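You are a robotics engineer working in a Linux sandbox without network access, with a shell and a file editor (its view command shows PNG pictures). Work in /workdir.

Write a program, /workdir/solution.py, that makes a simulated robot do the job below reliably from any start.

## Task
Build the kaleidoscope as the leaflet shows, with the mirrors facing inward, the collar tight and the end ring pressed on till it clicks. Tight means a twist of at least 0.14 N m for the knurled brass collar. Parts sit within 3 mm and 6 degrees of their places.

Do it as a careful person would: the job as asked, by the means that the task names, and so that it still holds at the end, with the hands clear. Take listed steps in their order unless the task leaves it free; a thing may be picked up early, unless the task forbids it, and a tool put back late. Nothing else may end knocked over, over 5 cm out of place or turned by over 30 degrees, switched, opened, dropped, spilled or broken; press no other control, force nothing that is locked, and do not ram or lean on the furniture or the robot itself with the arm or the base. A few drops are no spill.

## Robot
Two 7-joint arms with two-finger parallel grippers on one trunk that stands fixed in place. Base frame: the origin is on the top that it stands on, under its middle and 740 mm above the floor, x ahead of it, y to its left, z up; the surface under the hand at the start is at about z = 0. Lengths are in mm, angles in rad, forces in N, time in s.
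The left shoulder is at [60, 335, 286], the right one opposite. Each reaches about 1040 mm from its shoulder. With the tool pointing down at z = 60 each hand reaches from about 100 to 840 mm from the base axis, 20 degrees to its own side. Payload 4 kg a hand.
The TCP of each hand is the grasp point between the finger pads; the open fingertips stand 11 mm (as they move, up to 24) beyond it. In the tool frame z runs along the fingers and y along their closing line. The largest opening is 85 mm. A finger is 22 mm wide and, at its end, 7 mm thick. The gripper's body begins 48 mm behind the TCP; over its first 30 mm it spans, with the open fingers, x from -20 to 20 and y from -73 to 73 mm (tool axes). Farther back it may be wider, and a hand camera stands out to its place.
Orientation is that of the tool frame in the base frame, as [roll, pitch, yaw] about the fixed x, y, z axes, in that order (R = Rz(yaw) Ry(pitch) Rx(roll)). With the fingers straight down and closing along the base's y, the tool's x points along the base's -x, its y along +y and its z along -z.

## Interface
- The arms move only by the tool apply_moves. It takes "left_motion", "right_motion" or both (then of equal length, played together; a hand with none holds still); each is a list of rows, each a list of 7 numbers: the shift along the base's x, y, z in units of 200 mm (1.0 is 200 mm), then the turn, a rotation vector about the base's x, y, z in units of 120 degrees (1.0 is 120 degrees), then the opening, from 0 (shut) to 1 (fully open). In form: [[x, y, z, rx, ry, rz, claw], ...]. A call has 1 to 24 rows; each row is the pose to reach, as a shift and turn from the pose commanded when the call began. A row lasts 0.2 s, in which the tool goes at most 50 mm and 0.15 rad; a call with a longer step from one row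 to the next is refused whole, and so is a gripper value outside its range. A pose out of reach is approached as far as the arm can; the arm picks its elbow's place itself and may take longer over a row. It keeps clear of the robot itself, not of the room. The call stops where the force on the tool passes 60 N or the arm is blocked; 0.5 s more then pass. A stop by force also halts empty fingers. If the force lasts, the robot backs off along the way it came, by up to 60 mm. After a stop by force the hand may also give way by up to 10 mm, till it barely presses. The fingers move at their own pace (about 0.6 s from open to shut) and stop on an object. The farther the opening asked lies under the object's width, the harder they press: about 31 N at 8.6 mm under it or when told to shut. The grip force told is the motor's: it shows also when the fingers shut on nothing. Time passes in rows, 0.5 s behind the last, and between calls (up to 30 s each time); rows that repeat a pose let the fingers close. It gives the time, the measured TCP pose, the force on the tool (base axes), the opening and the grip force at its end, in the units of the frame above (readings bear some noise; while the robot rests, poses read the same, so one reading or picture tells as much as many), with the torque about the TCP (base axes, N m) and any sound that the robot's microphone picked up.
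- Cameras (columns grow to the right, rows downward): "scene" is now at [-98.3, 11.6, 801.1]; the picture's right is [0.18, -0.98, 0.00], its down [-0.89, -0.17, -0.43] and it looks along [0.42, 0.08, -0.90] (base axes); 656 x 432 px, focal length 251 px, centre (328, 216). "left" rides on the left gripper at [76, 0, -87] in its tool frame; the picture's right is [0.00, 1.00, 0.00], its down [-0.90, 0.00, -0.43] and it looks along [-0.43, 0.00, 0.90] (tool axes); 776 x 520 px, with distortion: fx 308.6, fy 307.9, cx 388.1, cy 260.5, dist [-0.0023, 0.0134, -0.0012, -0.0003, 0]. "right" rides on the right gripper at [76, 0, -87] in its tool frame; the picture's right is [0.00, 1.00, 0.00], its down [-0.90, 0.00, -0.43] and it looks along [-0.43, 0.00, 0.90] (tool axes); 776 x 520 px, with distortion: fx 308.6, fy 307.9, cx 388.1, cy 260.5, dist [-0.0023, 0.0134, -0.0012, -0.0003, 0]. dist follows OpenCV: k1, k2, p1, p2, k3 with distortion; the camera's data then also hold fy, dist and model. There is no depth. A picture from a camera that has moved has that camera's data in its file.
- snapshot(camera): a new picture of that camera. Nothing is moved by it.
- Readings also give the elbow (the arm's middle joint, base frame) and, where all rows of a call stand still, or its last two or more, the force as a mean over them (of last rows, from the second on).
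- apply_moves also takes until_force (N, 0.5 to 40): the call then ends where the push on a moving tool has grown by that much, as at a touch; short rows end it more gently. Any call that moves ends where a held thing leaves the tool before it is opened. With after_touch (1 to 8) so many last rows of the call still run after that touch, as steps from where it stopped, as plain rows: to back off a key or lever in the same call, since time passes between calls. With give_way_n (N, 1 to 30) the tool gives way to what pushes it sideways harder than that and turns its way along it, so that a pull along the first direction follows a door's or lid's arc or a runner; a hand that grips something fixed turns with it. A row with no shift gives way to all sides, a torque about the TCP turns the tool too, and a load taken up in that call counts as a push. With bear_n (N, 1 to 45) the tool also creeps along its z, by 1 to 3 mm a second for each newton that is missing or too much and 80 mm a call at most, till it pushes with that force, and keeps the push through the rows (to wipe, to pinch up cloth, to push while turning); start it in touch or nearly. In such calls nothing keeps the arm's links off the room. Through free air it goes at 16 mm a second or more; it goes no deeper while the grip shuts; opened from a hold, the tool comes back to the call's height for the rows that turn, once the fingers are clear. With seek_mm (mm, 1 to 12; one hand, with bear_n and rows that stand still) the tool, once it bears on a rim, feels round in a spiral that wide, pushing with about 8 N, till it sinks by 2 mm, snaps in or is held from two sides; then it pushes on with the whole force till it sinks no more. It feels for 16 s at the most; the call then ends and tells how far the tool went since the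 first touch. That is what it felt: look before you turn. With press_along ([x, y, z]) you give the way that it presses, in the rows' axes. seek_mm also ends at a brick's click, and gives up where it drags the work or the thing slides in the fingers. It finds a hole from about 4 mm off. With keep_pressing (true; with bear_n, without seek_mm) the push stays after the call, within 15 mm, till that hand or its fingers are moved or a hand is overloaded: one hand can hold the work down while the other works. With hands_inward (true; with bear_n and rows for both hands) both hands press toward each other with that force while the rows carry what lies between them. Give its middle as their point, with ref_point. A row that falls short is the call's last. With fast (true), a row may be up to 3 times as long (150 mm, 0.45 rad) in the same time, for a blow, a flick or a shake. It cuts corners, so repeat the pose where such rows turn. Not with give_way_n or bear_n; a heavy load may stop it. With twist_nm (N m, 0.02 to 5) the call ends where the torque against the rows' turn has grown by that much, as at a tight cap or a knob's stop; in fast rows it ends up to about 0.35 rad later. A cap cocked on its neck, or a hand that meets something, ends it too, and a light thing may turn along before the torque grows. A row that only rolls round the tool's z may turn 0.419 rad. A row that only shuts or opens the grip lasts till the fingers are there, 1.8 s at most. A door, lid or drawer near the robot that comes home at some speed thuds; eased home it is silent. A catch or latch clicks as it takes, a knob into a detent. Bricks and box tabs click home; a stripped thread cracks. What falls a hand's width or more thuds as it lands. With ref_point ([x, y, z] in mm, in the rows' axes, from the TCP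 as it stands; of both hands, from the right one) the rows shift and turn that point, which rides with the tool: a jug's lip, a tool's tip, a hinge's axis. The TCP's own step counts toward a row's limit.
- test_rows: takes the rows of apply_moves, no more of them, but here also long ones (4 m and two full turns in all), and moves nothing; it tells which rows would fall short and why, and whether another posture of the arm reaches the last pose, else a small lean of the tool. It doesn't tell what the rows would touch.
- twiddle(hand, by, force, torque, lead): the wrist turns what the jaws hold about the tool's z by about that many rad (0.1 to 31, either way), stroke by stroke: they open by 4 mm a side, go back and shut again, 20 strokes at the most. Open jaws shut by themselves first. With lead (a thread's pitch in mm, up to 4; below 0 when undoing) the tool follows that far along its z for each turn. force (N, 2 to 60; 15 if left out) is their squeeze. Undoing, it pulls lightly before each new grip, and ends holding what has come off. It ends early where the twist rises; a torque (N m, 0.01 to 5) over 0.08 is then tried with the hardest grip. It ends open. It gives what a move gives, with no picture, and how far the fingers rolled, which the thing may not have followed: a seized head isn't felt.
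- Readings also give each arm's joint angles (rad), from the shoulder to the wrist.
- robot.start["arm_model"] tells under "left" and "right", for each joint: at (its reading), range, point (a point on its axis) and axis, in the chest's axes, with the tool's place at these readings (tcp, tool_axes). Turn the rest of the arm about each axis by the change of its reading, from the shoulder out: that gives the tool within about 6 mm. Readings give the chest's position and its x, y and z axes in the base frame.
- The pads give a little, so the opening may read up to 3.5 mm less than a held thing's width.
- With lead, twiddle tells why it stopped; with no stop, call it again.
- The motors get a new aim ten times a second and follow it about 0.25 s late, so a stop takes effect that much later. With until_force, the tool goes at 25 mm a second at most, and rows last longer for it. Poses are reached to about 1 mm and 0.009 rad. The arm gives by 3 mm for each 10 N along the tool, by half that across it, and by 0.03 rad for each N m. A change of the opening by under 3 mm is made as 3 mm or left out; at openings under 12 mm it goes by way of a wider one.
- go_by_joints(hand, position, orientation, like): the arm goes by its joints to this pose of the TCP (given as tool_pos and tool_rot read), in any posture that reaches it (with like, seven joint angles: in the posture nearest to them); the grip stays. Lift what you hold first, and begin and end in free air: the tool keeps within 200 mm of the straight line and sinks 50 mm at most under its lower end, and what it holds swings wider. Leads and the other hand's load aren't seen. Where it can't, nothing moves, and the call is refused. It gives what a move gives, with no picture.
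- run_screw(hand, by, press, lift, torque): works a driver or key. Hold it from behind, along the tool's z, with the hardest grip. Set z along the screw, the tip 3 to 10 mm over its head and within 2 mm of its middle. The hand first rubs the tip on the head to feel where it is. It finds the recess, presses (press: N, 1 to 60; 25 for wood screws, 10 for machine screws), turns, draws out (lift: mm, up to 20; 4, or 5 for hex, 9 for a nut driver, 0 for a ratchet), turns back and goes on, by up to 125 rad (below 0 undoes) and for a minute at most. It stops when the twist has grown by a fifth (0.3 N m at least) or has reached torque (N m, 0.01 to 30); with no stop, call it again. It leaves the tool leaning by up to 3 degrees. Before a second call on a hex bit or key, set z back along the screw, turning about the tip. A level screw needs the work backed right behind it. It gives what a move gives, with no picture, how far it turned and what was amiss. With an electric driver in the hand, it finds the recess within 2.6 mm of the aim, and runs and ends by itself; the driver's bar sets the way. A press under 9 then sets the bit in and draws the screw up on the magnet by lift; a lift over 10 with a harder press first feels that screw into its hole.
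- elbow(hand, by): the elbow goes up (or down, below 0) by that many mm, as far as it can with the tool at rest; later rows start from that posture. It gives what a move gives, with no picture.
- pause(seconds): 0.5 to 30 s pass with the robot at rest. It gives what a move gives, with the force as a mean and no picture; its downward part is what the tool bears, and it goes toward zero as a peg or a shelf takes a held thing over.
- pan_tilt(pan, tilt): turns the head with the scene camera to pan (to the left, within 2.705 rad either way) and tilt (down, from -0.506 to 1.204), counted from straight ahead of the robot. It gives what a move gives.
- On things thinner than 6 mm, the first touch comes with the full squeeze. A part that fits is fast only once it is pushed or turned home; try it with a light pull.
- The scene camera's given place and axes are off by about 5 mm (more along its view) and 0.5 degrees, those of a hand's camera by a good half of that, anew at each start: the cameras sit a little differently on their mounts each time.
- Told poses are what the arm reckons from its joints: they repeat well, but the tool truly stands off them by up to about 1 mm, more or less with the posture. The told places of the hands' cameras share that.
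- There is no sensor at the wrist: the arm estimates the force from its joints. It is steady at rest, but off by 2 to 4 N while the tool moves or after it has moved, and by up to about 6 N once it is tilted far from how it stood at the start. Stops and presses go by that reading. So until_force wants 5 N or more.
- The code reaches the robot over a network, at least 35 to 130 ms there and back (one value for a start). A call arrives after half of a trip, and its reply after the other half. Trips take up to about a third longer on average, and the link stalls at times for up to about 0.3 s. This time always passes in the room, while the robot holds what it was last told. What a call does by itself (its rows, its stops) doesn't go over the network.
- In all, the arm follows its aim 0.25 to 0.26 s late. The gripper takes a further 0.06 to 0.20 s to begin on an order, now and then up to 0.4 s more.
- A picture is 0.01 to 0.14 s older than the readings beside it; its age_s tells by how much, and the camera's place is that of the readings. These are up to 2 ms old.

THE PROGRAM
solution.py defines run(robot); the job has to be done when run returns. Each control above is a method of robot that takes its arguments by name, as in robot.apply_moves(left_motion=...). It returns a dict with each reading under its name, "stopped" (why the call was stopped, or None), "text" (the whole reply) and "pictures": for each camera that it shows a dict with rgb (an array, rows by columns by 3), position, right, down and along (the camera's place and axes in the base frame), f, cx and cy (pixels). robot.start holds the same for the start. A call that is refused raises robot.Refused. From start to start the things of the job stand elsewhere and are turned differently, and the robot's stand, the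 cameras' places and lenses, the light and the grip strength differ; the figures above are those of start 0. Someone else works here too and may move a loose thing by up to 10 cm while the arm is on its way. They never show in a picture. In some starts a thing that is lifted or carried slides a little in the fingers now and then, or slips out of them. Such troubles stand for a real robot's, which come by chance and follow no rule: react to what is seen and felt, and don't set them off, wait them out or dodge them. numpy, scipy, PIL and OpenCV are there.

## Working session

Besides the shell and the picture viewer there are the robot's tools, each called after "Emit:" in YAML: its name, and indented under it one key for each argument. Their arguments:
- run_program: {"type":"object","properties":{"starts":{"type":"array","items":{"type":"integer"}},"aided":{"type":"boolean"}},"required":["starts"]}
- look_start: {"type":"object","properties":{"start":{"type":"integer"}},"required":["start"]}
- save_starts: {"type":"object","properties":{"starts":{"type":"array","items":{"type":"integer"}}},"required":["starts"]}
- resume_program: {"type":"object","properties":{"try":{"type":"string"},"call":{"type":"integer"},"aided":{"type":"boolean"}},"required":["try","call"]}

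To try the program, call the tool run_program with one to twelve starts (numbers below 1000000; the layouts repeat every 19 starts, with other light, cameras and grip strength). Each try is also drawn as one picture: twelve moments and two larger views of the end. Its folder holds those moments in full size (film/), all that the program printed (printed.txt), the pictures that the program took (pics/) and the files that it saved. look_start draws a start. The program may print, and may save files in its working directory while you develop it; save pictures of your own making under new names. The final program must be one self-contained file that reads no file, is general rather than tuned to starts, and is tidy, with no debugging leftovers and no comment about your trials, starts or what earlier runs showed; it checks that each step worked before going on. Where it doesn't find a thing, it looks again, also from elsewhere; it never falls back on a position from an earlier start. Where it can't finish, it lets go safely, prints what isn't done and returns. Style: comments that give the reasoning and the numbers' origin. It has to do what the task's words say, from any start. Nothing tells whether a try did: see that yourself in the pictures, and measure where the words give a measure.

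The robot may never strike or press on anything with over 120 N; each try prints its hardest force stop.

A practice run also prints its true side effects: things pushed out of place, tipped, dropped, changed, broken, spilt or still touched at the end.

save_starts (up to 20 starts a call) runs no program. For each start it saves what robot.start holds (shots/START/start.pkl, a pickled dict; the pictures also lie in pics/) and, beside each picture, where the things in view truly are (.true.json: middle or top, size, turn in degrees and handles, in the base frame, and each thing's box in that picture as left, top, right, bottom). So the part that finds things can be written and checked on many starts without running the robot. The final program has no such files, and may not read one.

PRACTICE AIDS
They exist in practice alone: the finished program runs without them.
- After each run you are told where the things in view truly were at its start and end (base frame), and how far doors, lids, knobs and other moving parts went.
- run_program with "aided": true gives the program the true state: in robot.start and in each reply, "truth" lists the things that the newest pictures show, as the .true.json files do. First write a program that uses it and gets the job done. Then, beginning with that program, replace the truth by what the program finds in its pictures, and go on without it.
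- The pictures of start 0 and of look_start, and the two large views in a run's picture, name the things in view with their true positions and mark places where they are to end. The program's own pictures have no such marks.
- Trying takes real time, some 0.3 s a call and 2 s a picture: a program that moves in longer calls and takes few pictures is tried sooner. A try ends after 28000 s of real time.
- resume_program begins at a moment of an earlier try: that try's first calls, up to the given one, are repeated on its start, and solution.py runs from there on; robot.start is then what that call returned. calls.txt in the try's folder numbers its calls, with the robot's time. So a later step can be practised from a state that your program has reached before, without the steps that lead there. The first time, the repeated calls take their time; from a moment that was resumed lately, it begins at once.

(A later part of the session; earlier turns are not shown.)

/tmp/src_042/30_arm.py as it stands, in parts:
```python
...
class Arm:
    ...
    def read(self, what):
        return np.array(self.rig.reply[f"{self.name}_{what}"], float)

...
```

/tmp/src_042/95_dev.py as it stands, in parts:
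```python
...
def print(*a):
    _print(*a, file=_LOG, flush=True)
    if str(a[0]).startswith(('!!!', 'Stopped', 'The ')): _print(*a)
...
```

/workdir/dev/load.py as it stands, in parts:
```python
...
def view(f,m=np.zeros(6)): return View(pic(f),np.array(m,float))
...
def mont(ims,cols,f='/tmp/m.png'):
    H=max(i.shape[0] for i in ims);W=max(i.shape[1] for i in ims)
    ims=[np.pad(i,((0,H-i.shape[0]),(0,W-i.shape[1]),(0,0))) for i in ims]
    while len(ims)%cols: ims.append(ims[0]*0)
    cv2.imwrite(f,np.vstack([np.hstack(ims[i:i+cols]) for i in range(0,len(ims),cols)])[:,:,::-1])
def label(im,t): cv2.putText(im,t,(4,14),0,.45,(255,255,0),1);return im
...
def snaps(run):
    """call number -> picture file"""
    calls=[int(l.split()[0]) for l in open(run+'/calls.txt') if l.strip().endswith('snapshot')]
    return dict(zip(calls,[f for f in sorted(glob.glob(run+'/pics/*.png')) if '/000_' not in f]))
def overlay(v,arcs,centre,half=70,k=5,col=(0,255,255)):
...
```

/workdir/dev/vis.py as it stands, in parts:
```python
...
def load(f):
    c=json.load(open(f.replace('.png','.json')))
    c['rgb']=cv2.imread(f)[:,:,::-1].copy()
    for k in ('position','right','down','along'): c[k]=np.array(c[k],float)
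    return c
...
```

Emit:
run_program:
  starts: [107,113,129,108,119,131,111,120,135,114,142,147]

```text
start 107: the program ran to its end; ended at 551 s after 292 calls; force stops 0; side effects: none; picture: runs/042_start107/film.png
truly, at the start (base frame, mm): mirror strip middle [424.0, 403.0, 81.0], turned -135.0 degrees; mirror strip middle [378.0, 357.0, 81.0], turned -135.0 degrees; mirror strip middle [332.0, 311.0, 81.0], turned -135.0 degrees; clear round pane middle [180.0, 152.0, 40.0], turned -45.0 degrees; glass chip dish middle [113.0, 85.0, 28.0], turned -45.0 degrees; frosted round pane middle [244.0, 88.0, 40.0], turned -45.0 degrees; knurled brass collar middle [453.0, 283.0, 35.0], turned -45.0 degrees; red end ring middle [177.0, 21.0, 32.0], turned -45.0 degrees; kaleidoscope leaflet middle [473.0, 18.0, 133.0], turned -141.0 degrees; kaleidoscope barrel middle [276.0, 219.0, 81.0], turned -135.0 degrees
truly, at the end (base frame, mm): glass chip dish middle [276.0, 218.0, 169.0], turned 15.0 degrees; frosted round pane middle [276.0, 218.0, 177.0], turned 106.0 degrees; knurled brass collar middle [276.0, 219.0, 150.0], turned -71.0 degrees; red end ring middle [276.0, 219.0, 172.0], turned 9.0 degrees; kaleidoscope barrel middle [276.0, 219.0, 81.0], turned -134.0 degrees; kaleidoscope work board middle [300.0, 194.0, 24.0], turned -135.0 degrees; kaleidoscope leaflet middle [473.0, 18.0, 133.0], turned -141.0 degrees
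The kaleidoscope is built.

start 113: the program ran to its end; ended at 414 s after 206 calls; force stops 0; side effects: none; picture: runs/042_start113/film.png
truly, at the start (base frame, mm): mirror strip middle [424.0, 474.0, 81.0], turned -135.0 degrees; mirror strip middle [378.0, 428.0, 81.0], turned -135.0 degrees; mirror strip middle [332.0, 382.0, 81.0], turned -135.0 degrees; clear round pane middle [180.0, 223.0, 40.0], turned -45.0 degrees; glass chip dish middle [113.0, 156.0, 28.0], turned -45.0 degrees; frosted round pane middle [244.0, 159.0, 40.0], turned -45.0 degrees; knurled brass collar middle [453.0, 354.0, 35.0], turned -45.0 degrees; red end ring middle [177.0, 92.0, 32.0], turned -45.0 degrees; kaleidoscope leaflet middle [438.0, 63.0, 133.0], turned -139.0 degrees; checked cloth middle [720.0, 589.0, 21.0], its own corners [[818.0, 524.0, 1.0], [692.0, 509.0, 1.0], [681.0, 610.0, 31.0], [802.0, 693.0, 1.0]], 27% lying open; kaleidoscope barrel middle [276.0, 290.0, 81.0], turned -135.0 degrees
truly, at the end (base frame, mm): glass chip dish middle [276.0, 290.0, 169.0], turned 62.0 degrees; frosted round pane middle [276.0, 289.0, 177.0], turned 2.0 degrees; knurled brass collar middle [276.0, 290.0, 150.0], turned -59.0 degrees; red end ring middle [276.0, 290.0, 172.0], turned 15.0 degrees; kaleidoscope barrel middle [276.0, 290.0, 81.0], turned -135.0 degrees; kaleidoscope work board middle [301.0, 265.0, 24.0], turned -135.0 degrees; kaleidoscope leaflet middle [438.0, 63.0, 133.0], turned -139.0 degrees
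The kaleidoscope is built.

start 129: the program ran to its end; ended at 496 s after 255 calls; force stops 0; side effects: none; picture: runs/042_start129/film.png
truly, at the start (base frame, mm): mirror strip middle [165.0, -65.0, 81.0], turned -90.0 degrees; mirror strip middle [165.0, -130.0, 81.0], turned -90.0 degrees; mirror strip middle [165.0, -195.0, 81.0], turned -90.0 degrees; clear round pane middle [170.0, -415.0, 40.0], turned 0.0 degrees; glass chip dish middle [170.0, -510.0, 28.0], turned 0.0 degrees; frosted round pane middle [260.0, -415.0, 40.0], turned 0.0 degrees; knurled brass collar middle [270.0, -130.0, 35.0], turned 0.0 degrees; red end ring middle [260.0, -510.0, 32.0], turned 0.0 degrees; kaleidoscope leaflet middle [487.0, -376.0, 133.0], turned -91.0 degrees; kaleidoscope barrel middle [190.0, -300.0, 81.0], turned -90.0 degrees
truly, at the end (base frame, mm): mirror strip middle [179.0, -300.0, 93.0], turned 91.0 degrees; mirror strip middle [196.0, -310.0, 93.0], turned -150.0 degrees; mirror strip middle [196.0, -290.0, 93.0], turned -29.0 degrees; clear round pane middle [190.0, -300.0, 159.0], turned 43.0 degrees; glass chip dish middle [191.0, -300.0, 169.0], turned 45.0 degrees; frosted round pane middle [191.0, -299.0, 177.0], turned -47.0 degrees; knurled brass collar middle [190.0, -300.0, 150.0], turned -178.0 degrees; red end ring middle [190.0, -300.0, 172.0], turned 44.0 degrees; kaleidoscope barrel middle [190.0, -300.0, 81.0], turned -89.0 degrees; kaleidoscope work board middle [225.0, -300.0, 24.0], turned -90.0 degrees; checked cloth middle [293.0, 225.0, 21.0], its own corners [[407.0, 249.0, 1.0], [330.0, 149.0, 1.0], [250.0, 213.0, 31.0], [277.0, 357.0, 1.0]], 27% lying open; kaleidoscope leaflet middle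 [487.0, -376.0, 133.0], turned -91.0 degrees
The kaleidoscope is built.

start 108: the program ran to its end; ended at 388 s after 201 calls; force stops 0; side effects: none; picture: runs/042_start108/film.png
truly, at the start (base frame, mm): mirror strip middle [424.0, 403.0, 81.0], turned -135.0 degrees; mirror strip middle [378.0, 357.0, 81.0], turned -135.0 degrees; mirror strip middle [332.0, 311.0, 81.0], turned -135.0 degrees; clear round pane middle [180.0, 152.0, 40.0], turned -45.0 degrees; glass chip dish middle [113.0, 85.0, 28.0], turned -45.0 degrees; frosted round pane middle [244.0, 88.0, 40.0], turned -45.0 degrees; knurled brass collar middle [453.0, 283.0, 35.0], turned -45.0 degrees; red end ring middle [177.0, 21.0, 32.0], turned -45.0 degrees; kaleidoscope leaflet middle [490.0, 38.0, 133.0], turned -134.0 degrees; kaleidoscope barrel middle [276.0, 219.0, 81.0], turned -135.0 degrees
truly, at the end (base frame, mm): clear round pane middle [276.0, 219.0, 159.0], turned 27.0 degrees; glass chip dish middle [276.0, 219.0, 169.0], turned -72.0 degrees; frosted round pane middle [277.0, 219.0, 177.0], turned -30.0 degrees; knurled brass collar middle [276.0, 219.0, 150.0], turned -71.0 degrees; red end ring middle [276.0, 219.0, 172.0], turned 0.0 degrees; kaleidoscope barrel middle [276.0, 219.0, 81.0], turned -134.0 degrees; kaleidoscope work board middle [301.0, 194.0, 24.0], turned -135.0 degrees; kaleidoscope leaflet middle [490.0, 38.0, 133.0], turned -134.0 degrees
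The kaleidoscope is built.

start 119: the program ran to its end; ended at 437 s after 227 calls; force stops 0; side effects: none; picture: runs/042_start119/film.png
truly, at the start (base frame, mm): mirror strip middle [424.0, 474.0, 81.0], turned -135.0 degrees; mirror strip middle [378.0, 428.0, 81.0], turned -135.0 degrees; mirror strip middle [332.0, 382.0, 81.0], turned -135.0 degrees; clear round pane middle [180.0, 223.0, 40.0], turned -45.0 degrees; glass chip dish middle [113.0, 156.0, 28.0], turned -45.0 degrees; frosted round pane middle [244.0, 159.0, 40.0], turned -45.0 degrees; knurled brass collar middle [453.0, 354.0, 35.0], turned -45.0 degrees; red end ring middle [177.0, 92.0, 32.0], turned -45.0 degrees; kaleidoscope barrel middle [276.0, 290.0, 81.0], turned -135.0 degrees; kaleidoscope leaflet middle [440.0, 55.0, 133.0], turned -144.0 degrees; kaleidoscope work board middle [301.0, 265.0, 24.0], turned -135.0 degrees
truly, at the end (base frame, mm): mirror strip middle [273.0, 279.0, 93.0], turned 166.0 degrees; clear round pane middle [276.0, 289.0, 159.0], turned 90.0 degrees; glass chip dish middle [275.0, 290.0, 169.0], turned 60.0 degrees; frosted round pane middle [275.0, 291.0, 177.0], turned -2.0 degrees; knurled brass collar middle [276.0, 290.0, 150.0], turned -59.0 degrees; red end ring middle [276.0, 290.0, 172.0], turned 14.0 degrees; kaleidoscope barrel middle [276.0, 290.0, 81.0], turned -134.0 degrees; kaleidoscope work board middle [300.0, 265.0, 24.0], turned -135.0 degrees; kaleidoscope leaflet middle [440.0, 55.0, 133.0], turned -144.0 degrees
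The kaleidoscope is built.

start 131: the program ran to its end; ended at 458 s after 220 calls; force stops 0; side effects: none; picture: runs/042_start131/film.png
truly, at the start (base frame, mm): mirror strip middle [165.0, -65.0, 81.0], turned -90.0 degrees; mirror strip middle [165.0, -130.0, 81.0], turned -90.0 degrees; mirror strip middle [165.0, -195.0, 81.0], turned -90.0 degrees; clear round pane middle [170.0, -415.0, 40.0], turned 0.0 degrees; glass chip dish middle [170.0, -510.0, 28.0], turned 0.0 degrees; frosted round pane middle [260.0, -415.0, 40.0], turned 0.0 degrees; knurled brass collar middle [270.0, -130.0, 35.0], turned 0.0 degrees; red end ring middle [260.0, -510.0, 32.0], turned 0.0 degrees; kaleidoscope leaflet middle [460.0, -415.0, 133.0], turned -92.0 degrees; kaleidoscope barrel middle [190.0, -300.0, 81.0], turned -90.0 degrees; kaleidoscope work board middle [225.0, -300.0, 24.0], turned -90.0 degrees
truly, at the end (base frame, mm): mirror strip middle [179.0, -300.0, 93.0], turned 91.0 degrees; mirror strip middle [196.0, -309.0, 93.0], turned -149.0 degrees; mirror strip middle [195.0, -290.0, 93.0], turned -30.0 degrees; clear round pane middle [190.0, -300.0, 159.0], turned 43.0 degrees; glass chip dish middle [190.0, -300.0, 169.0], turned 15.0 degrees; frosted round pane middle [190.0, -301.0, 177.0], turned -47.0 degrees; knurled brass collar middle [190.0, -300.0, 150.0], turned 177.0 degrees; red end ring middle [190.0, -300.0, 172.0], turned 60.0 degrees; kaleidoscope barrel middle [190.0, -300.0, 81.0], turned -89.0 degrees; kaleidoscope work board middle [225.0, -300.0, 24.0], turned -90.0 degrees; checked cloth middle [293.0, 225.0, 21.0], its own corners [[407.0, 249.0, 1.0], [330.0, 149.0, 1.0], [250.0, 213.0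, 31.0], [277.0, 357.0, 1.0]], 27% lying open; kaleidoscope leaflet middle [460.0, -415.0, 133.0], turned -92.0 degrees
The kaleidoscope is built.

start 111: the program ran to its end; ended at 388 s after 192 calls; force stops 0; side effects: none; picture: runs/042_start111/film.png
truly, at the start (base frame, mm): mirror strip middle [424.0, 403.0, 81.0], turned -135.0 degrees; mirror strip middle [378.0, 357.0, 81.0], turned -135.0 degrees; mirror strip middle [332.0, 311.0, 81.0], turned -135.0 degrees; clear round pane middle [180.0, 152.0, 40.0], turned -45.0 degrees; glass chip dish middle [113.0, 85.0, 28.0], turned -45.0 degrees; frosted round pane middle [244.0, 88.0, 40.0], turned -45.0 degrees; knurled brass collar middle [453.0, 283.0, 35.0], turned -45.0 degrees; red end ring middle [177.0, 21.0, 32.0], turned -45.0 degrees; kaleidoscope barrel middle [276.0, 219.0, 81.0], turned -135.0 degrees; kaleidoscope leaflet middle [532.0, 101.0, 133.0], turned -138.0 degrees; kaleidoscope work board middle [301.0, 194.0, 24.0], turned -135.0 degrees
truly, at the end (base frame, mm): glass chip dish middle [276.0, 219.0, 169.0], turned 16.0 degrees; frosted round pane middle [277.0, 219.0, 177.0], turned -16.0 degrees; knurled brass collar middle [276.0, 219.0, 150.0], turned -73.0 degrees; red end ring middle [276.0, 219.0, 172.0], turned 6.0 degrees; kaleidoscope barrel middle [276.0, 219.0, 81.0], turned -135.0 degrees; kaleidoscope work board middle [301.0, 194.0, 24.0], turned -135.0 degrees; kaleidoscope leaflet middle [532.0, 101.0, 133.0], turned -138.0 degrees
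The kaleidoscope is built.

start 120: the program ran to its end; ended at 389 s after 198 calls; force stops 0; side effects: none; picture: runs/042_start120/film.png
truly, at the start (base frame, mm): mirror strip middle [424.0, 474.0, 81.0], turned -135.0 degrees; mirror strip middle [378.0, 428.0, 81.0], turned -135.0 degrees; mirror strip middle [332.0, 382.0, 81.0], turned -135.0 degrees; clear round pane middle [180.0, 223.0, 40.0], turned -45.0 degrees; glass chip dish middle [113.0, 156.0, 28.0], turned -45.0 degrees; frosted round pane middle [244.0, 159.0, 40.0], turned -45.0 degrees; knurled brass collar middle [453.0, 354.0, 35.0], turned -45.0 degrees; red end ring middle [177.0, 92.0, 32.0], turned -45.0 degrees; kaleidoscope barrel middle [276.0, 290.0, 81.0], turned -135.0 degrees; kaleidoscope leaflet middle [462.0, 68.0, 133.0], turned -130.0 degrees; kaleidoscope work board middle [301.0, 265.0, 24.0], turned -135.0 degrees
truly, at the end (base frame, mm): glass chip dish middle [276.0, 290.0, 169.0], turned 65.0 degrees; frosted round pane middle [275.0, 291.0, 177.0], turned 2.0 degrees; knurled brass collar middle [276.0, 290.0, 150.0], turned -58.0 degrees; red end ring middle [276.0, 290.0, 172.0], turned 6.0 degrees; kaleidoscope barrel middle [276.0, 290.0, 81.0], turned -134.0 degrees; kaleidoscope work board middle [301.0, 265.0, 24.0], turned -135.0 degrees; kaleidoscope leaflet middle [462.0, 68.0, 133.0], turned -130.0 degrees
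The kaleidoscope is built.

start 135: the program ran to its end; ended at 467 s after 220 calls; force stops 0; side effects: none; picture: runs/042_start135/film.png
truly, at the start (base frame, mm): mirror strip middle [165.0, -65.0, 81.0], turned -90.0 degrees; mirror strip middle [165.0, -130.0, 81.0], turned -90.0 degrees; mirror strip middle [165.0, -195.0, 81.0], turned -90.0 degrees; frosted round pane middle [260.0, -415.0, 40.0], turned 0.0 degrees; knurled brass collar middle [270.0, -130.0, 35.0], turned 0.0 degrees; red end ring middle [260.0, -510.0, 32.0], turned 0.0 degrees; kaleidoscope leaflet middle [483.0, -409.0, 133.0], turned -94.0 degrees; kaleidoscope barrel middle [190.0, -300.0, 81.0], turned -90.0 degrees
truly, at the end (base frame, mm): mirror strip middle [179.0, -300.0, 93.0], turned 91.0 degrees; mirror strip middle [196.0, -310.0, 93.0], turned -150.0 degrees; mirror strip middle [196.0, -290.0, 93.0], turned -30.0 degrees; clear round pane middle [190.0, -300.0, 159.0], turned 13.0 degrees; glass chip dish middle [190.0, -299.0, 169.0], turned -30.0 degrees; frosted round pane middle [190.0, -298.0, 177.0], turned 122.0 degrees; knurled brass collar middle [190.0, -300.0, 150.0], turned 176.0 degrees; red end ring middle [190.0, -300.0, 172.0], turned 75.0 degrees; kaleidoscope barrel middle [190.0, -300.0, 81.0], turned -90.0 degrees; kaleidoscope work board middle [225.0, -300.0, 24.0], turned -90.0 degrees; kaleidoscope leaflet middle [483.0, -409.0, 133.0], turned -94.0 degrees; checked cloth middle [293.0, 225.0, 21.0], its own corners [[407.0, 249.0, 1.0], [330.0, 149.0, 1.0], [250.0, 213.0, 31.0], [277.0, 357.0, 1.0]], 27% lying open
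The kaleidoscope is built.

start 114: the program ran to its end; ended at 392 s after 195 calls; force stops 0; side effects: none; picture: runs/042_start114/film.png
truly, at the start (base frame, mm): mirror strip middle [424.0, 403.0, 81.0], turned -135.0 degrees; mirror strip middle [378.0, 357.0, 81.0], turned -135.0 degrees; mirror strip middle [332.0, 311.0, 81.0], turned -135.0 degrees; clear round pane middle [180.0, 152.0, 40.0], turned -45.0 degrees; glass chip dish middle [113.0, 85.0, 28.0], turned -45.0 degrees; frosted round pane middle [244.0, 88.0, 40.0], turned -45.0 degrees; knurled brass collar middle [453.0, 283.0, 35.0], turned -45.0 degrees; red end ring middle [177.0, 21.0, 32.0], turned -45.0 degrees; checked cloth middle [720.0, 518.0, 21.0], its own corners [[818.0, 454.0, 1.0], [692.0, 438.0, 1.0], [681.0, 539.0, 31.0], [802.0, 622.0, 1.0]], 27% lying open; kaleidoscope leaflet middle [534.0, 87.0, 133.0], turned -137.0 degrees
truly, at the end (base frame, mm): mirror strip middle [274.0, 208.0, 93.0], turned 165.0 degrees; glass chip dish middle [276.0, 219.0, 169.0], turned 15.0 degrees; frosted round pane middle [277.0, 219.0, 177.0], turned -17.0 degrees; knurled brass collar middle [276.0, 219.0, 150.0], turned -73.0 degrees; red end ring middle [276.0, 219.0, 172.0], turned 2.0 degrees; kaleidoscope barrel middle [276.0, 219.0, 81.0], turned -135.0 degrees; kaleidoscope work board middle [301.0, 194.0, 24.0], turned -135.0 degrees; kaleidoscope leaflet middle [534.0, 87.0, 133.0], turned -137.0 degrees
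The kaleidoscope is built.

start 142: the program ran to its end; ended at 469 s after 217 calls; force stops 0; side effects: none; picture: runs/042_start142/film.png
truly, at the start (base frame, mm): mirror strip middle [165.0, -65.0, 81.0], turned -90.0 degrees; mirror strip middle [165.0, -130.0, 81.0], turned -90.0 degrees; mirror strip middle [165.0, -195.0, 81.0], turned -90.0 degrees; frosted round pane middle [260.0, -415.0, 40.0], turned 0.0 degrees; knurled brass collar middle [270.0, -130.0, 35.0], turned 0.0 degrees; red end ring middle [260.0, -510.0, 32.0], turned 0.0 degrees; kaleidoscope leaflet middle [469.0, -410.0, 133.0], turned -91.0 degrees; kaleidoscope barrel middle [190.0, -300.0, 81.0], turned -90.0 degrees; checked cloth middle [293.0, 225.0, 21.0], its own corners [[407.0, 249.0, 1.0], [330.0, 149.0, 1.0], [250.0, 213.0, 31.0], [277.0, 357.0, 1.0]], 27% lying open; kaleidoscope work board middle [225.0, -300.0, 24.0], turned -90.0 degrees
truly, at the end (base frame, mm): mirror strip middle [178.0, -299.0, 93.0], turned 91.0 degrees; mirror strip middle [195.0, -309.0, 93.0], turned -149.0 degrees; mirror strip middle [195.0, -289.0, 93.0], turned -30.0 degrees; clear round pane middle [190.0, -300.0, 159.0], turned 27.0 degrees; glass chip dish middle [190.0, -299.0, 169.0], turned -31.0 degrees; frosted round pane middle [190.0, -300.0, 177.0], turned 122.0 degrees; knurled brass collar middle [190.0, -300.0, 150.0], turned -180.0 degrees; red end ring middle [190.0, -300.0, 172.0], turned 75.0 degrees; kaleidoscope barrel middle [190.0, -300.0, 81.0], turned -89.0 degrees; kaleidoscope work board middle [225.0, -300.0, 24.0], turned -90.0 degrees; kaleidoscope leaflet middle [469.0, -410.0, 133.0], turned -91.0 degrees; checked cloth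 middle [293.0, 225.0, 21.0], its own corners [[407.0, 249.0, 1.0], [330.0, 149.0, 1.0], [250.0, 213.0, 31.0], [277.0, 357.0, 1.0]], 27% lying open
The kaleidoscope is built.

start 147: the program ran to its end; ended at 479 s after 228 calls; force stops 0; side effects: none; picture: runs/042_start147/film.png
truly, at the start (base frame, mm): mirror strip middle [165.0, -65.0, 81.0], turned -90.0 degrees; mirror strip middle [165.0, -130.0, 81.0], turned -90.0 degrees; mirror strip middle [165.0, -195.0, 81.0], turned -90.0 degrees; frosted round pane middle [260.0, -415.0, 40.0], turned 0.0 degrees; knurled brass collar middle [270.0, -130.0, 35.0], turned 0.0 degrees; red end ring middle [260.0, -510.0, 32.0], turned 0.0 degrees; kaleidoscope leaflet middle [475.0, -394.0, 133.0], turned -80.0 degrees; kaleidoscope barrel middle [190.0, -300.0, 81.0], turned -90.0 degrees; kaleidoscope work board middle [225.0, -300.0, 24.0], turned -90.0 degrees
truly, at the end (base frame, mm): mirror strip middle [178.0, -300.0, 93.0], turned 91.0 degrees; mirror strip middle [195.0, -309.0, 93.0], turned -149.0 degrees; mirror strip middle [195.0, -290.0, 93.0], turned -29.0 degrees; clear round pane middle [190.0, -299.0, 159.0], turned 13.0 degrees; glass chip dish middle [190.0, -300.0, 169.0], turned -30.0 degrees; frosted round pane middle [189.0, -299.0, 177.0], turned 122.0 degrees; knurled brass collar middle [190.0, -300.0, 150.0], turned -179.0 degrees; red end ring middle [190.0, -300.0, 172.0], turned 78.0 degrees; kaleidoscope barrel middle [190.0, -300.0, 81.0], turned -89.0 degrees; kaleidoscope work board middle [225.0, -300.0, 24.0], turned -90.0 degrees; kaleidoscope leaflet middle [475.0, -394.0, 133.0], turned -80.0 degrees; checked cloth middle [293.0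, 225.0, 21.0], its own corners [[407.0, 249.0, 1.0], [330.0, 149.0, 1.0], [250.0, 213.0, 31.0], [277.0, 357.0, 1.0]], 27% lying open
The kaleidoscope is built.
```

```bash
cd /workdir && ls runs/042_start107 runs/042_start107/film | head -40; ls runs/042_start107/pics | head -8; ls runs/042_start107/pics | wc -l; sed -n '1,12p' runs/042_start107/calls.txt; cat runs/042_start107/printed.txt; for d in runs/042_*; do echo $d $(grep -c twiddle $d/calls.txt) $(grep -c snapshot $d/calls.txt); done
```

```text
runs/042_start107:
calls.txt
film
film.png
pics
printed.txt
solution.py

runs/042_start107/film:
00_0s.png
01_24s.png
02_47s.png
03_75s.png
04_102s.png
05_129s.png
06_161s.png
07_224s.png
08_283s.png
09_362s.png
10_448s.png
11_551s.png
000_left.json
000_left.png
000_right.json
000_right.png
000_scene.json
000_scene.png
002_left.json
002_left.png
84
1 4.1 s apply_moves
2 4.2 s snapshot
3 5.9 s apply_moves
4 6.0 s snapshot
5 9.4 s apply_moves
6 9.5 s snapshot
7 10.9 s apply_moves
8 11.0 s snapshot
9 15.1 s apply_moves
10 15.2 s snapshot
11 16.7 s apply_moves
12 16.8 s snapshot
The kaleidoscope is built.
runs/042_start107 9 39
runs/042_start108 9 32
runs/042_start111 9 29
runs/042_start113 9 30
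runs/042_start114 9 29
runs/042_start119 9 34
runs/042_start120 9 29
runs/042_start129 11 36
runs/042_start131 11 37
runs/042_start135 11 35
runs/042_start142 10 36
runs/042_start147 11 36
```

View /workdir/runs/042_start107/film.png

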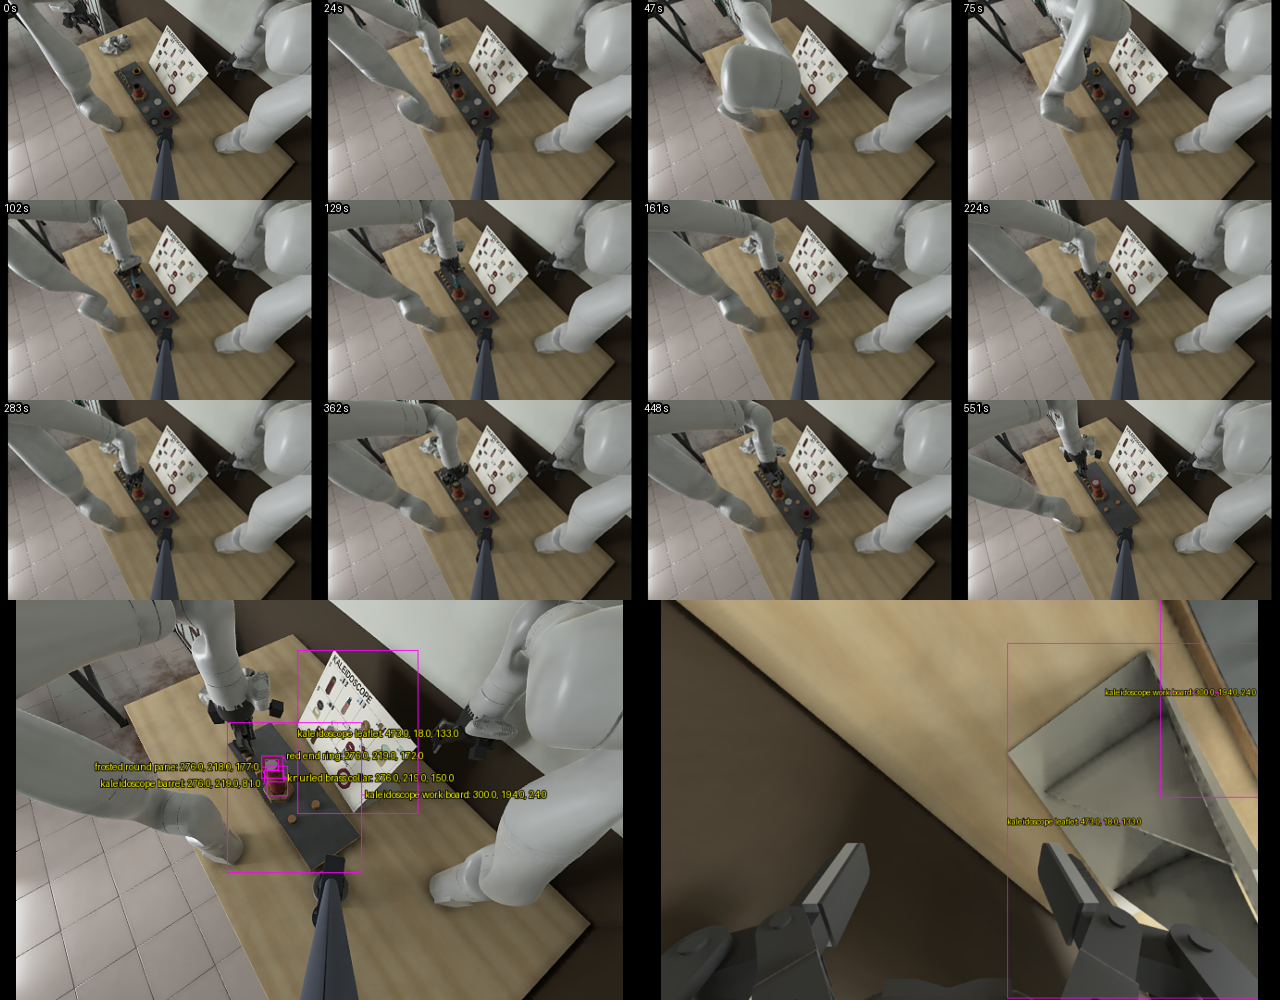

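```bash
cd /workdir && cat > dev/t_all.py <<'EOF'
exec(open('/workdir/dev/load.py').read())
run=sys.argv[1]; lo=int(sys.argv[2]) if len(sys.argv)>2 else 0
ims=[]
for c,f in snaps(run).items():
    if c<lo: continue
    im=cv2.imread(f)[:,:,::-1]
    ims.append(label(np.ascontiguousarray(cv2.resize(im[40:520,108:668],(280,240),interpolation=cv2.INTER_AREA)),'%d %s'%(c,f[-9:-4])))
mont(ims,7)
EOF
python3 dev/t_all.py runs/042_start107 13
```

```text
(no output)
```

View /tmp/m.png

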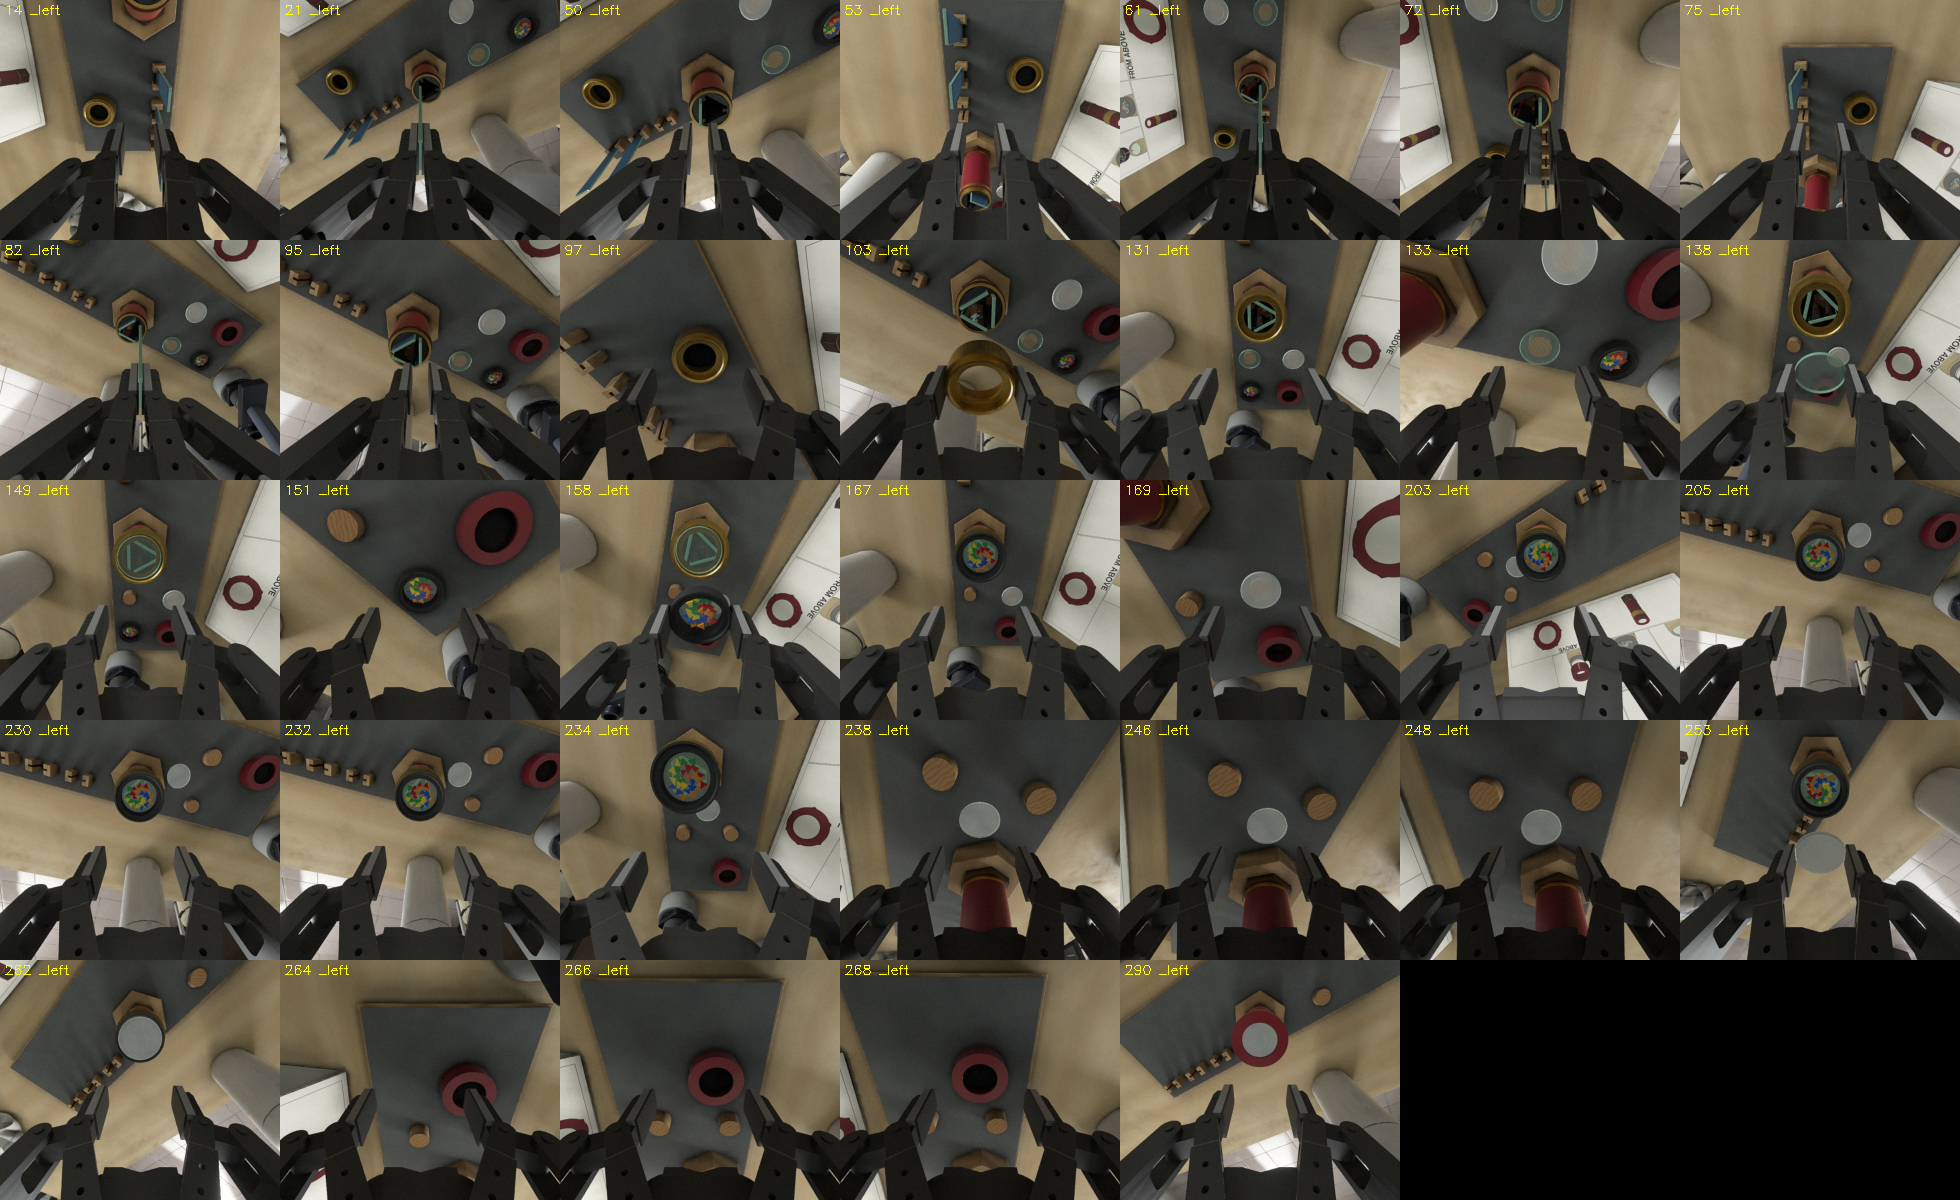

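```bash
cd /workdir && cat > dev/t_key.py <<'EOF'
exec(open('/workdir/dev/load.py').read())
ims=[]
for run in sorted(glob.glob('runs/%s_*'%sys.argv[1])):
    S=snaps(run); calls=[l.split() for l in open(run+'/calls.txt')]
    tw=max(int(l[0]) for l in calls if l[-1]=='twiddle')
    after=[c for c in S if c>tw]; before=[c for c in S if c<tw]
    n=int(run.split('start')[1]); lay=n%19
    o=np.array([190,-300.]) if lay in (2,9,14,15,17) else np.array([276,290.]) if lay in (5,6,8,11,18) else np.array([276,219.])
    def crop(c,z):
        v=view(S[c]); p=np.array([*o,z]); d=np.linalg.norm(v.place-p)
        return label(cv2.resize(overlay(v,[],p,int(38*308/d),3),(200,200),interpolation=cv2.INTER_AREA),'%d #%d'%(n,c))
    ims+=[crop(before[-1],150),crop(after[0],160),crop(after[-1],183)]
    # gaps between snapshots
    print(n,'before',before[6:],'after',after)
mont(ims,9)
EOF
python3 dev/t_key.py 042
```

```text
107 before [14, 21, 50, 53, 61, 72, 75, 82, 95, 97, 103] after [131, 133, 138, 149, 151, 158, 167, 169, 203, 205, 230, 232, 234, 238, 246, 248, 253, 262, 264, 266, 268, 290]
108 before [14, 20, 43, 49, 51, 58, 64, 67, 73, 80, 82, 87] after [115, 117, 122, 133, 135, 137, 139, 144, 155, 157, 162, 176, 178, 199]
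111 before [14, 20, 29, 31, 38, 45, 48, 54, 66, 68, 73] after [104, 106, 111, 123, 125, 132, 146, 148, 155, 163, 165, 190]
113 before [14, 20, 29, 31, 39, 46, 49, 56, 69, 81, 83, 88] after [115, 117, 123, 139, 141, 146, 159, 161, 166, 179, 181, 204]
114 before [14, 21, 37, 39, 46, 53, 56, 62, 72, 74, 79] after [109, 111, 116, 129, 131, 136, 145, 147, 152, 167, 169, 193]
119 before [14, 20, 30, 32, 39, 48, 51, 57, 63, 65, 70] after [98, 100, 106, 117, 119, 124, 140, 142, 149, 159, 161, 163, 197, 199, 201, 203, 225]
120 before [14, 20, 33, 35, 42, 53, 56, 63, 77, 79, 86] after [114, 116, 121, 136, 138, 143, 155, 157, 162, 172, 174, 196]
129 before [17, 23, 42, 44, 51, 67, 69, 76, 88, 99, 101, 112] after [150, 156, 159, 161, 163, 166, 168, 170, 177, 187, 189, 195, 207, 210, 215, 226, 229, 253]
131 before [17, 23, 32, 34, 40, 52, 54, 61, 70, 72, 79, 81, 90] after [126, 132, 135, 137, 139, 141, 144, 146, 151, 163, 166, 171, 179, 181, 187, 195, 197, 218]
135 before [17, 23, 34, 36, 45, 55, 57, 64, 79, 81, 87] after [125, 130, 132, 134, 136, 138, 140, 143, 148, 159, 161, 166, 175, 177, 182, 193, 195, 218]
142 before [17, 23, 38, 40, 46, 57, 59, 66, 74, 77, 83] after [118, 124, 127, 129, 131, 133, 136, 138, 140, 146, 155, 157, 163, 174, 177, 184, 192, 194, 215]
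147 before [17, 23, 30, 32, 39, 53, 55, 63, 84, 88, 90, 96] after [130, 135, 137, 139, 141, 143, 145, 148, 153, 163, 165, 170, 179, 181, 186, 204, 206, 226]
```

View /tmp/m.png

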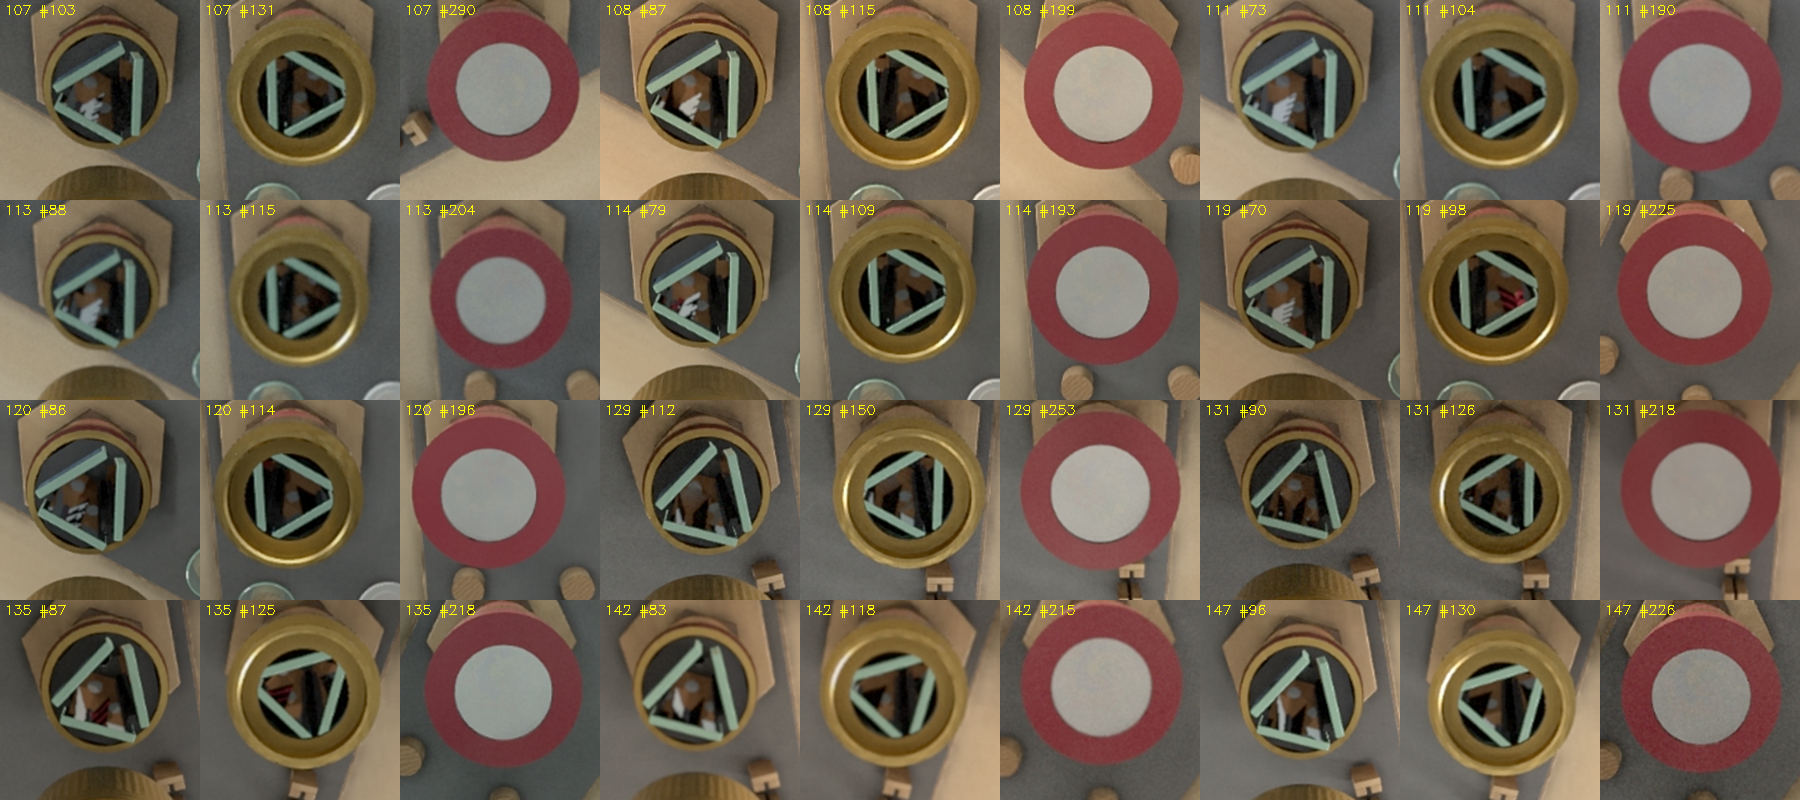

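```bash
cd /workdir && python3 - <<'EOF'
exec(open('/workdir/dev/load.py').read())
ims=[]
for n,cs in ((119,(149,159,161,163,197,199,201,203)),(131,(70,72,79,81,90)),(108,(133,135,137,139,144)),(142,(136,138,140,146)),(129,(76,88,99)),(147,(63,84,88))):
    S=snaps('runs/042_start%d'%n)
    for c in cs:
        im=cv2.imread(S[c])[:,:,::-1]
        ims.append(label(np.ascontiguousarray(cv2.resize(im[0:480,108:668],(266,228),interpolation=cv2.INTER_AREA)),'%d #%d'%(n,c)))
mont(ims,7)
EOF
sed -n '160,200p' runs/042_start119/calls.txt | tr '\n' ';' | sed 's/apply_moves/m/g'; echo; sed -n '70,82p' runs/042_start131/calls.txt | tr '\n' ';' | sed 's/apply_moves/m/g'
```

```text
160 333.2 s m;161 333.3 s snapshot;162 336.3 s m;163 336.4 s snapshot;164 338.2 s m;165 340.7 s m;166 341.9 s m;167 343.0 s m;168 344.2 s m;169 345.1 s m;170 346.1 s m;171 351.1 s m;172 354.6 s m;173 357.2 s m;174 358.3 s m;175 359.4 s m;176 360.6 s m;177 361.7 s m;178 362.9 s m;179 364.0 s m;180 365.2 s m;181 366.3 s m;182 367.4 s m;183 368.6 s m;184 369.5 s m;185 370.5 s m;186 375.5 s m;187 378.8 s m;188 381.4 s m;189 382.5 s m;190 383.6 s m;191 384.8 s m;192 385.9 s m;193 386.9 s m;194 387.8 s m;195 388.6 s m;196 389.6 s m;197 389.6 s snapshot;198 393.9 s m;199 393.9 s snapshot;200 397.0 s m;
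70 120.0 s snapshot;71 122.3 s m;72 122.4 s snapshot;73 124.9 s m;74 126.5 s m;75 127.9 s m;76 129.0 s m;77 130.8 s m;78 132.6 s m;79 132.7 s snapshot;80 133.9 s m;81 134.0 s snapshot;82 136.7 s m;
```

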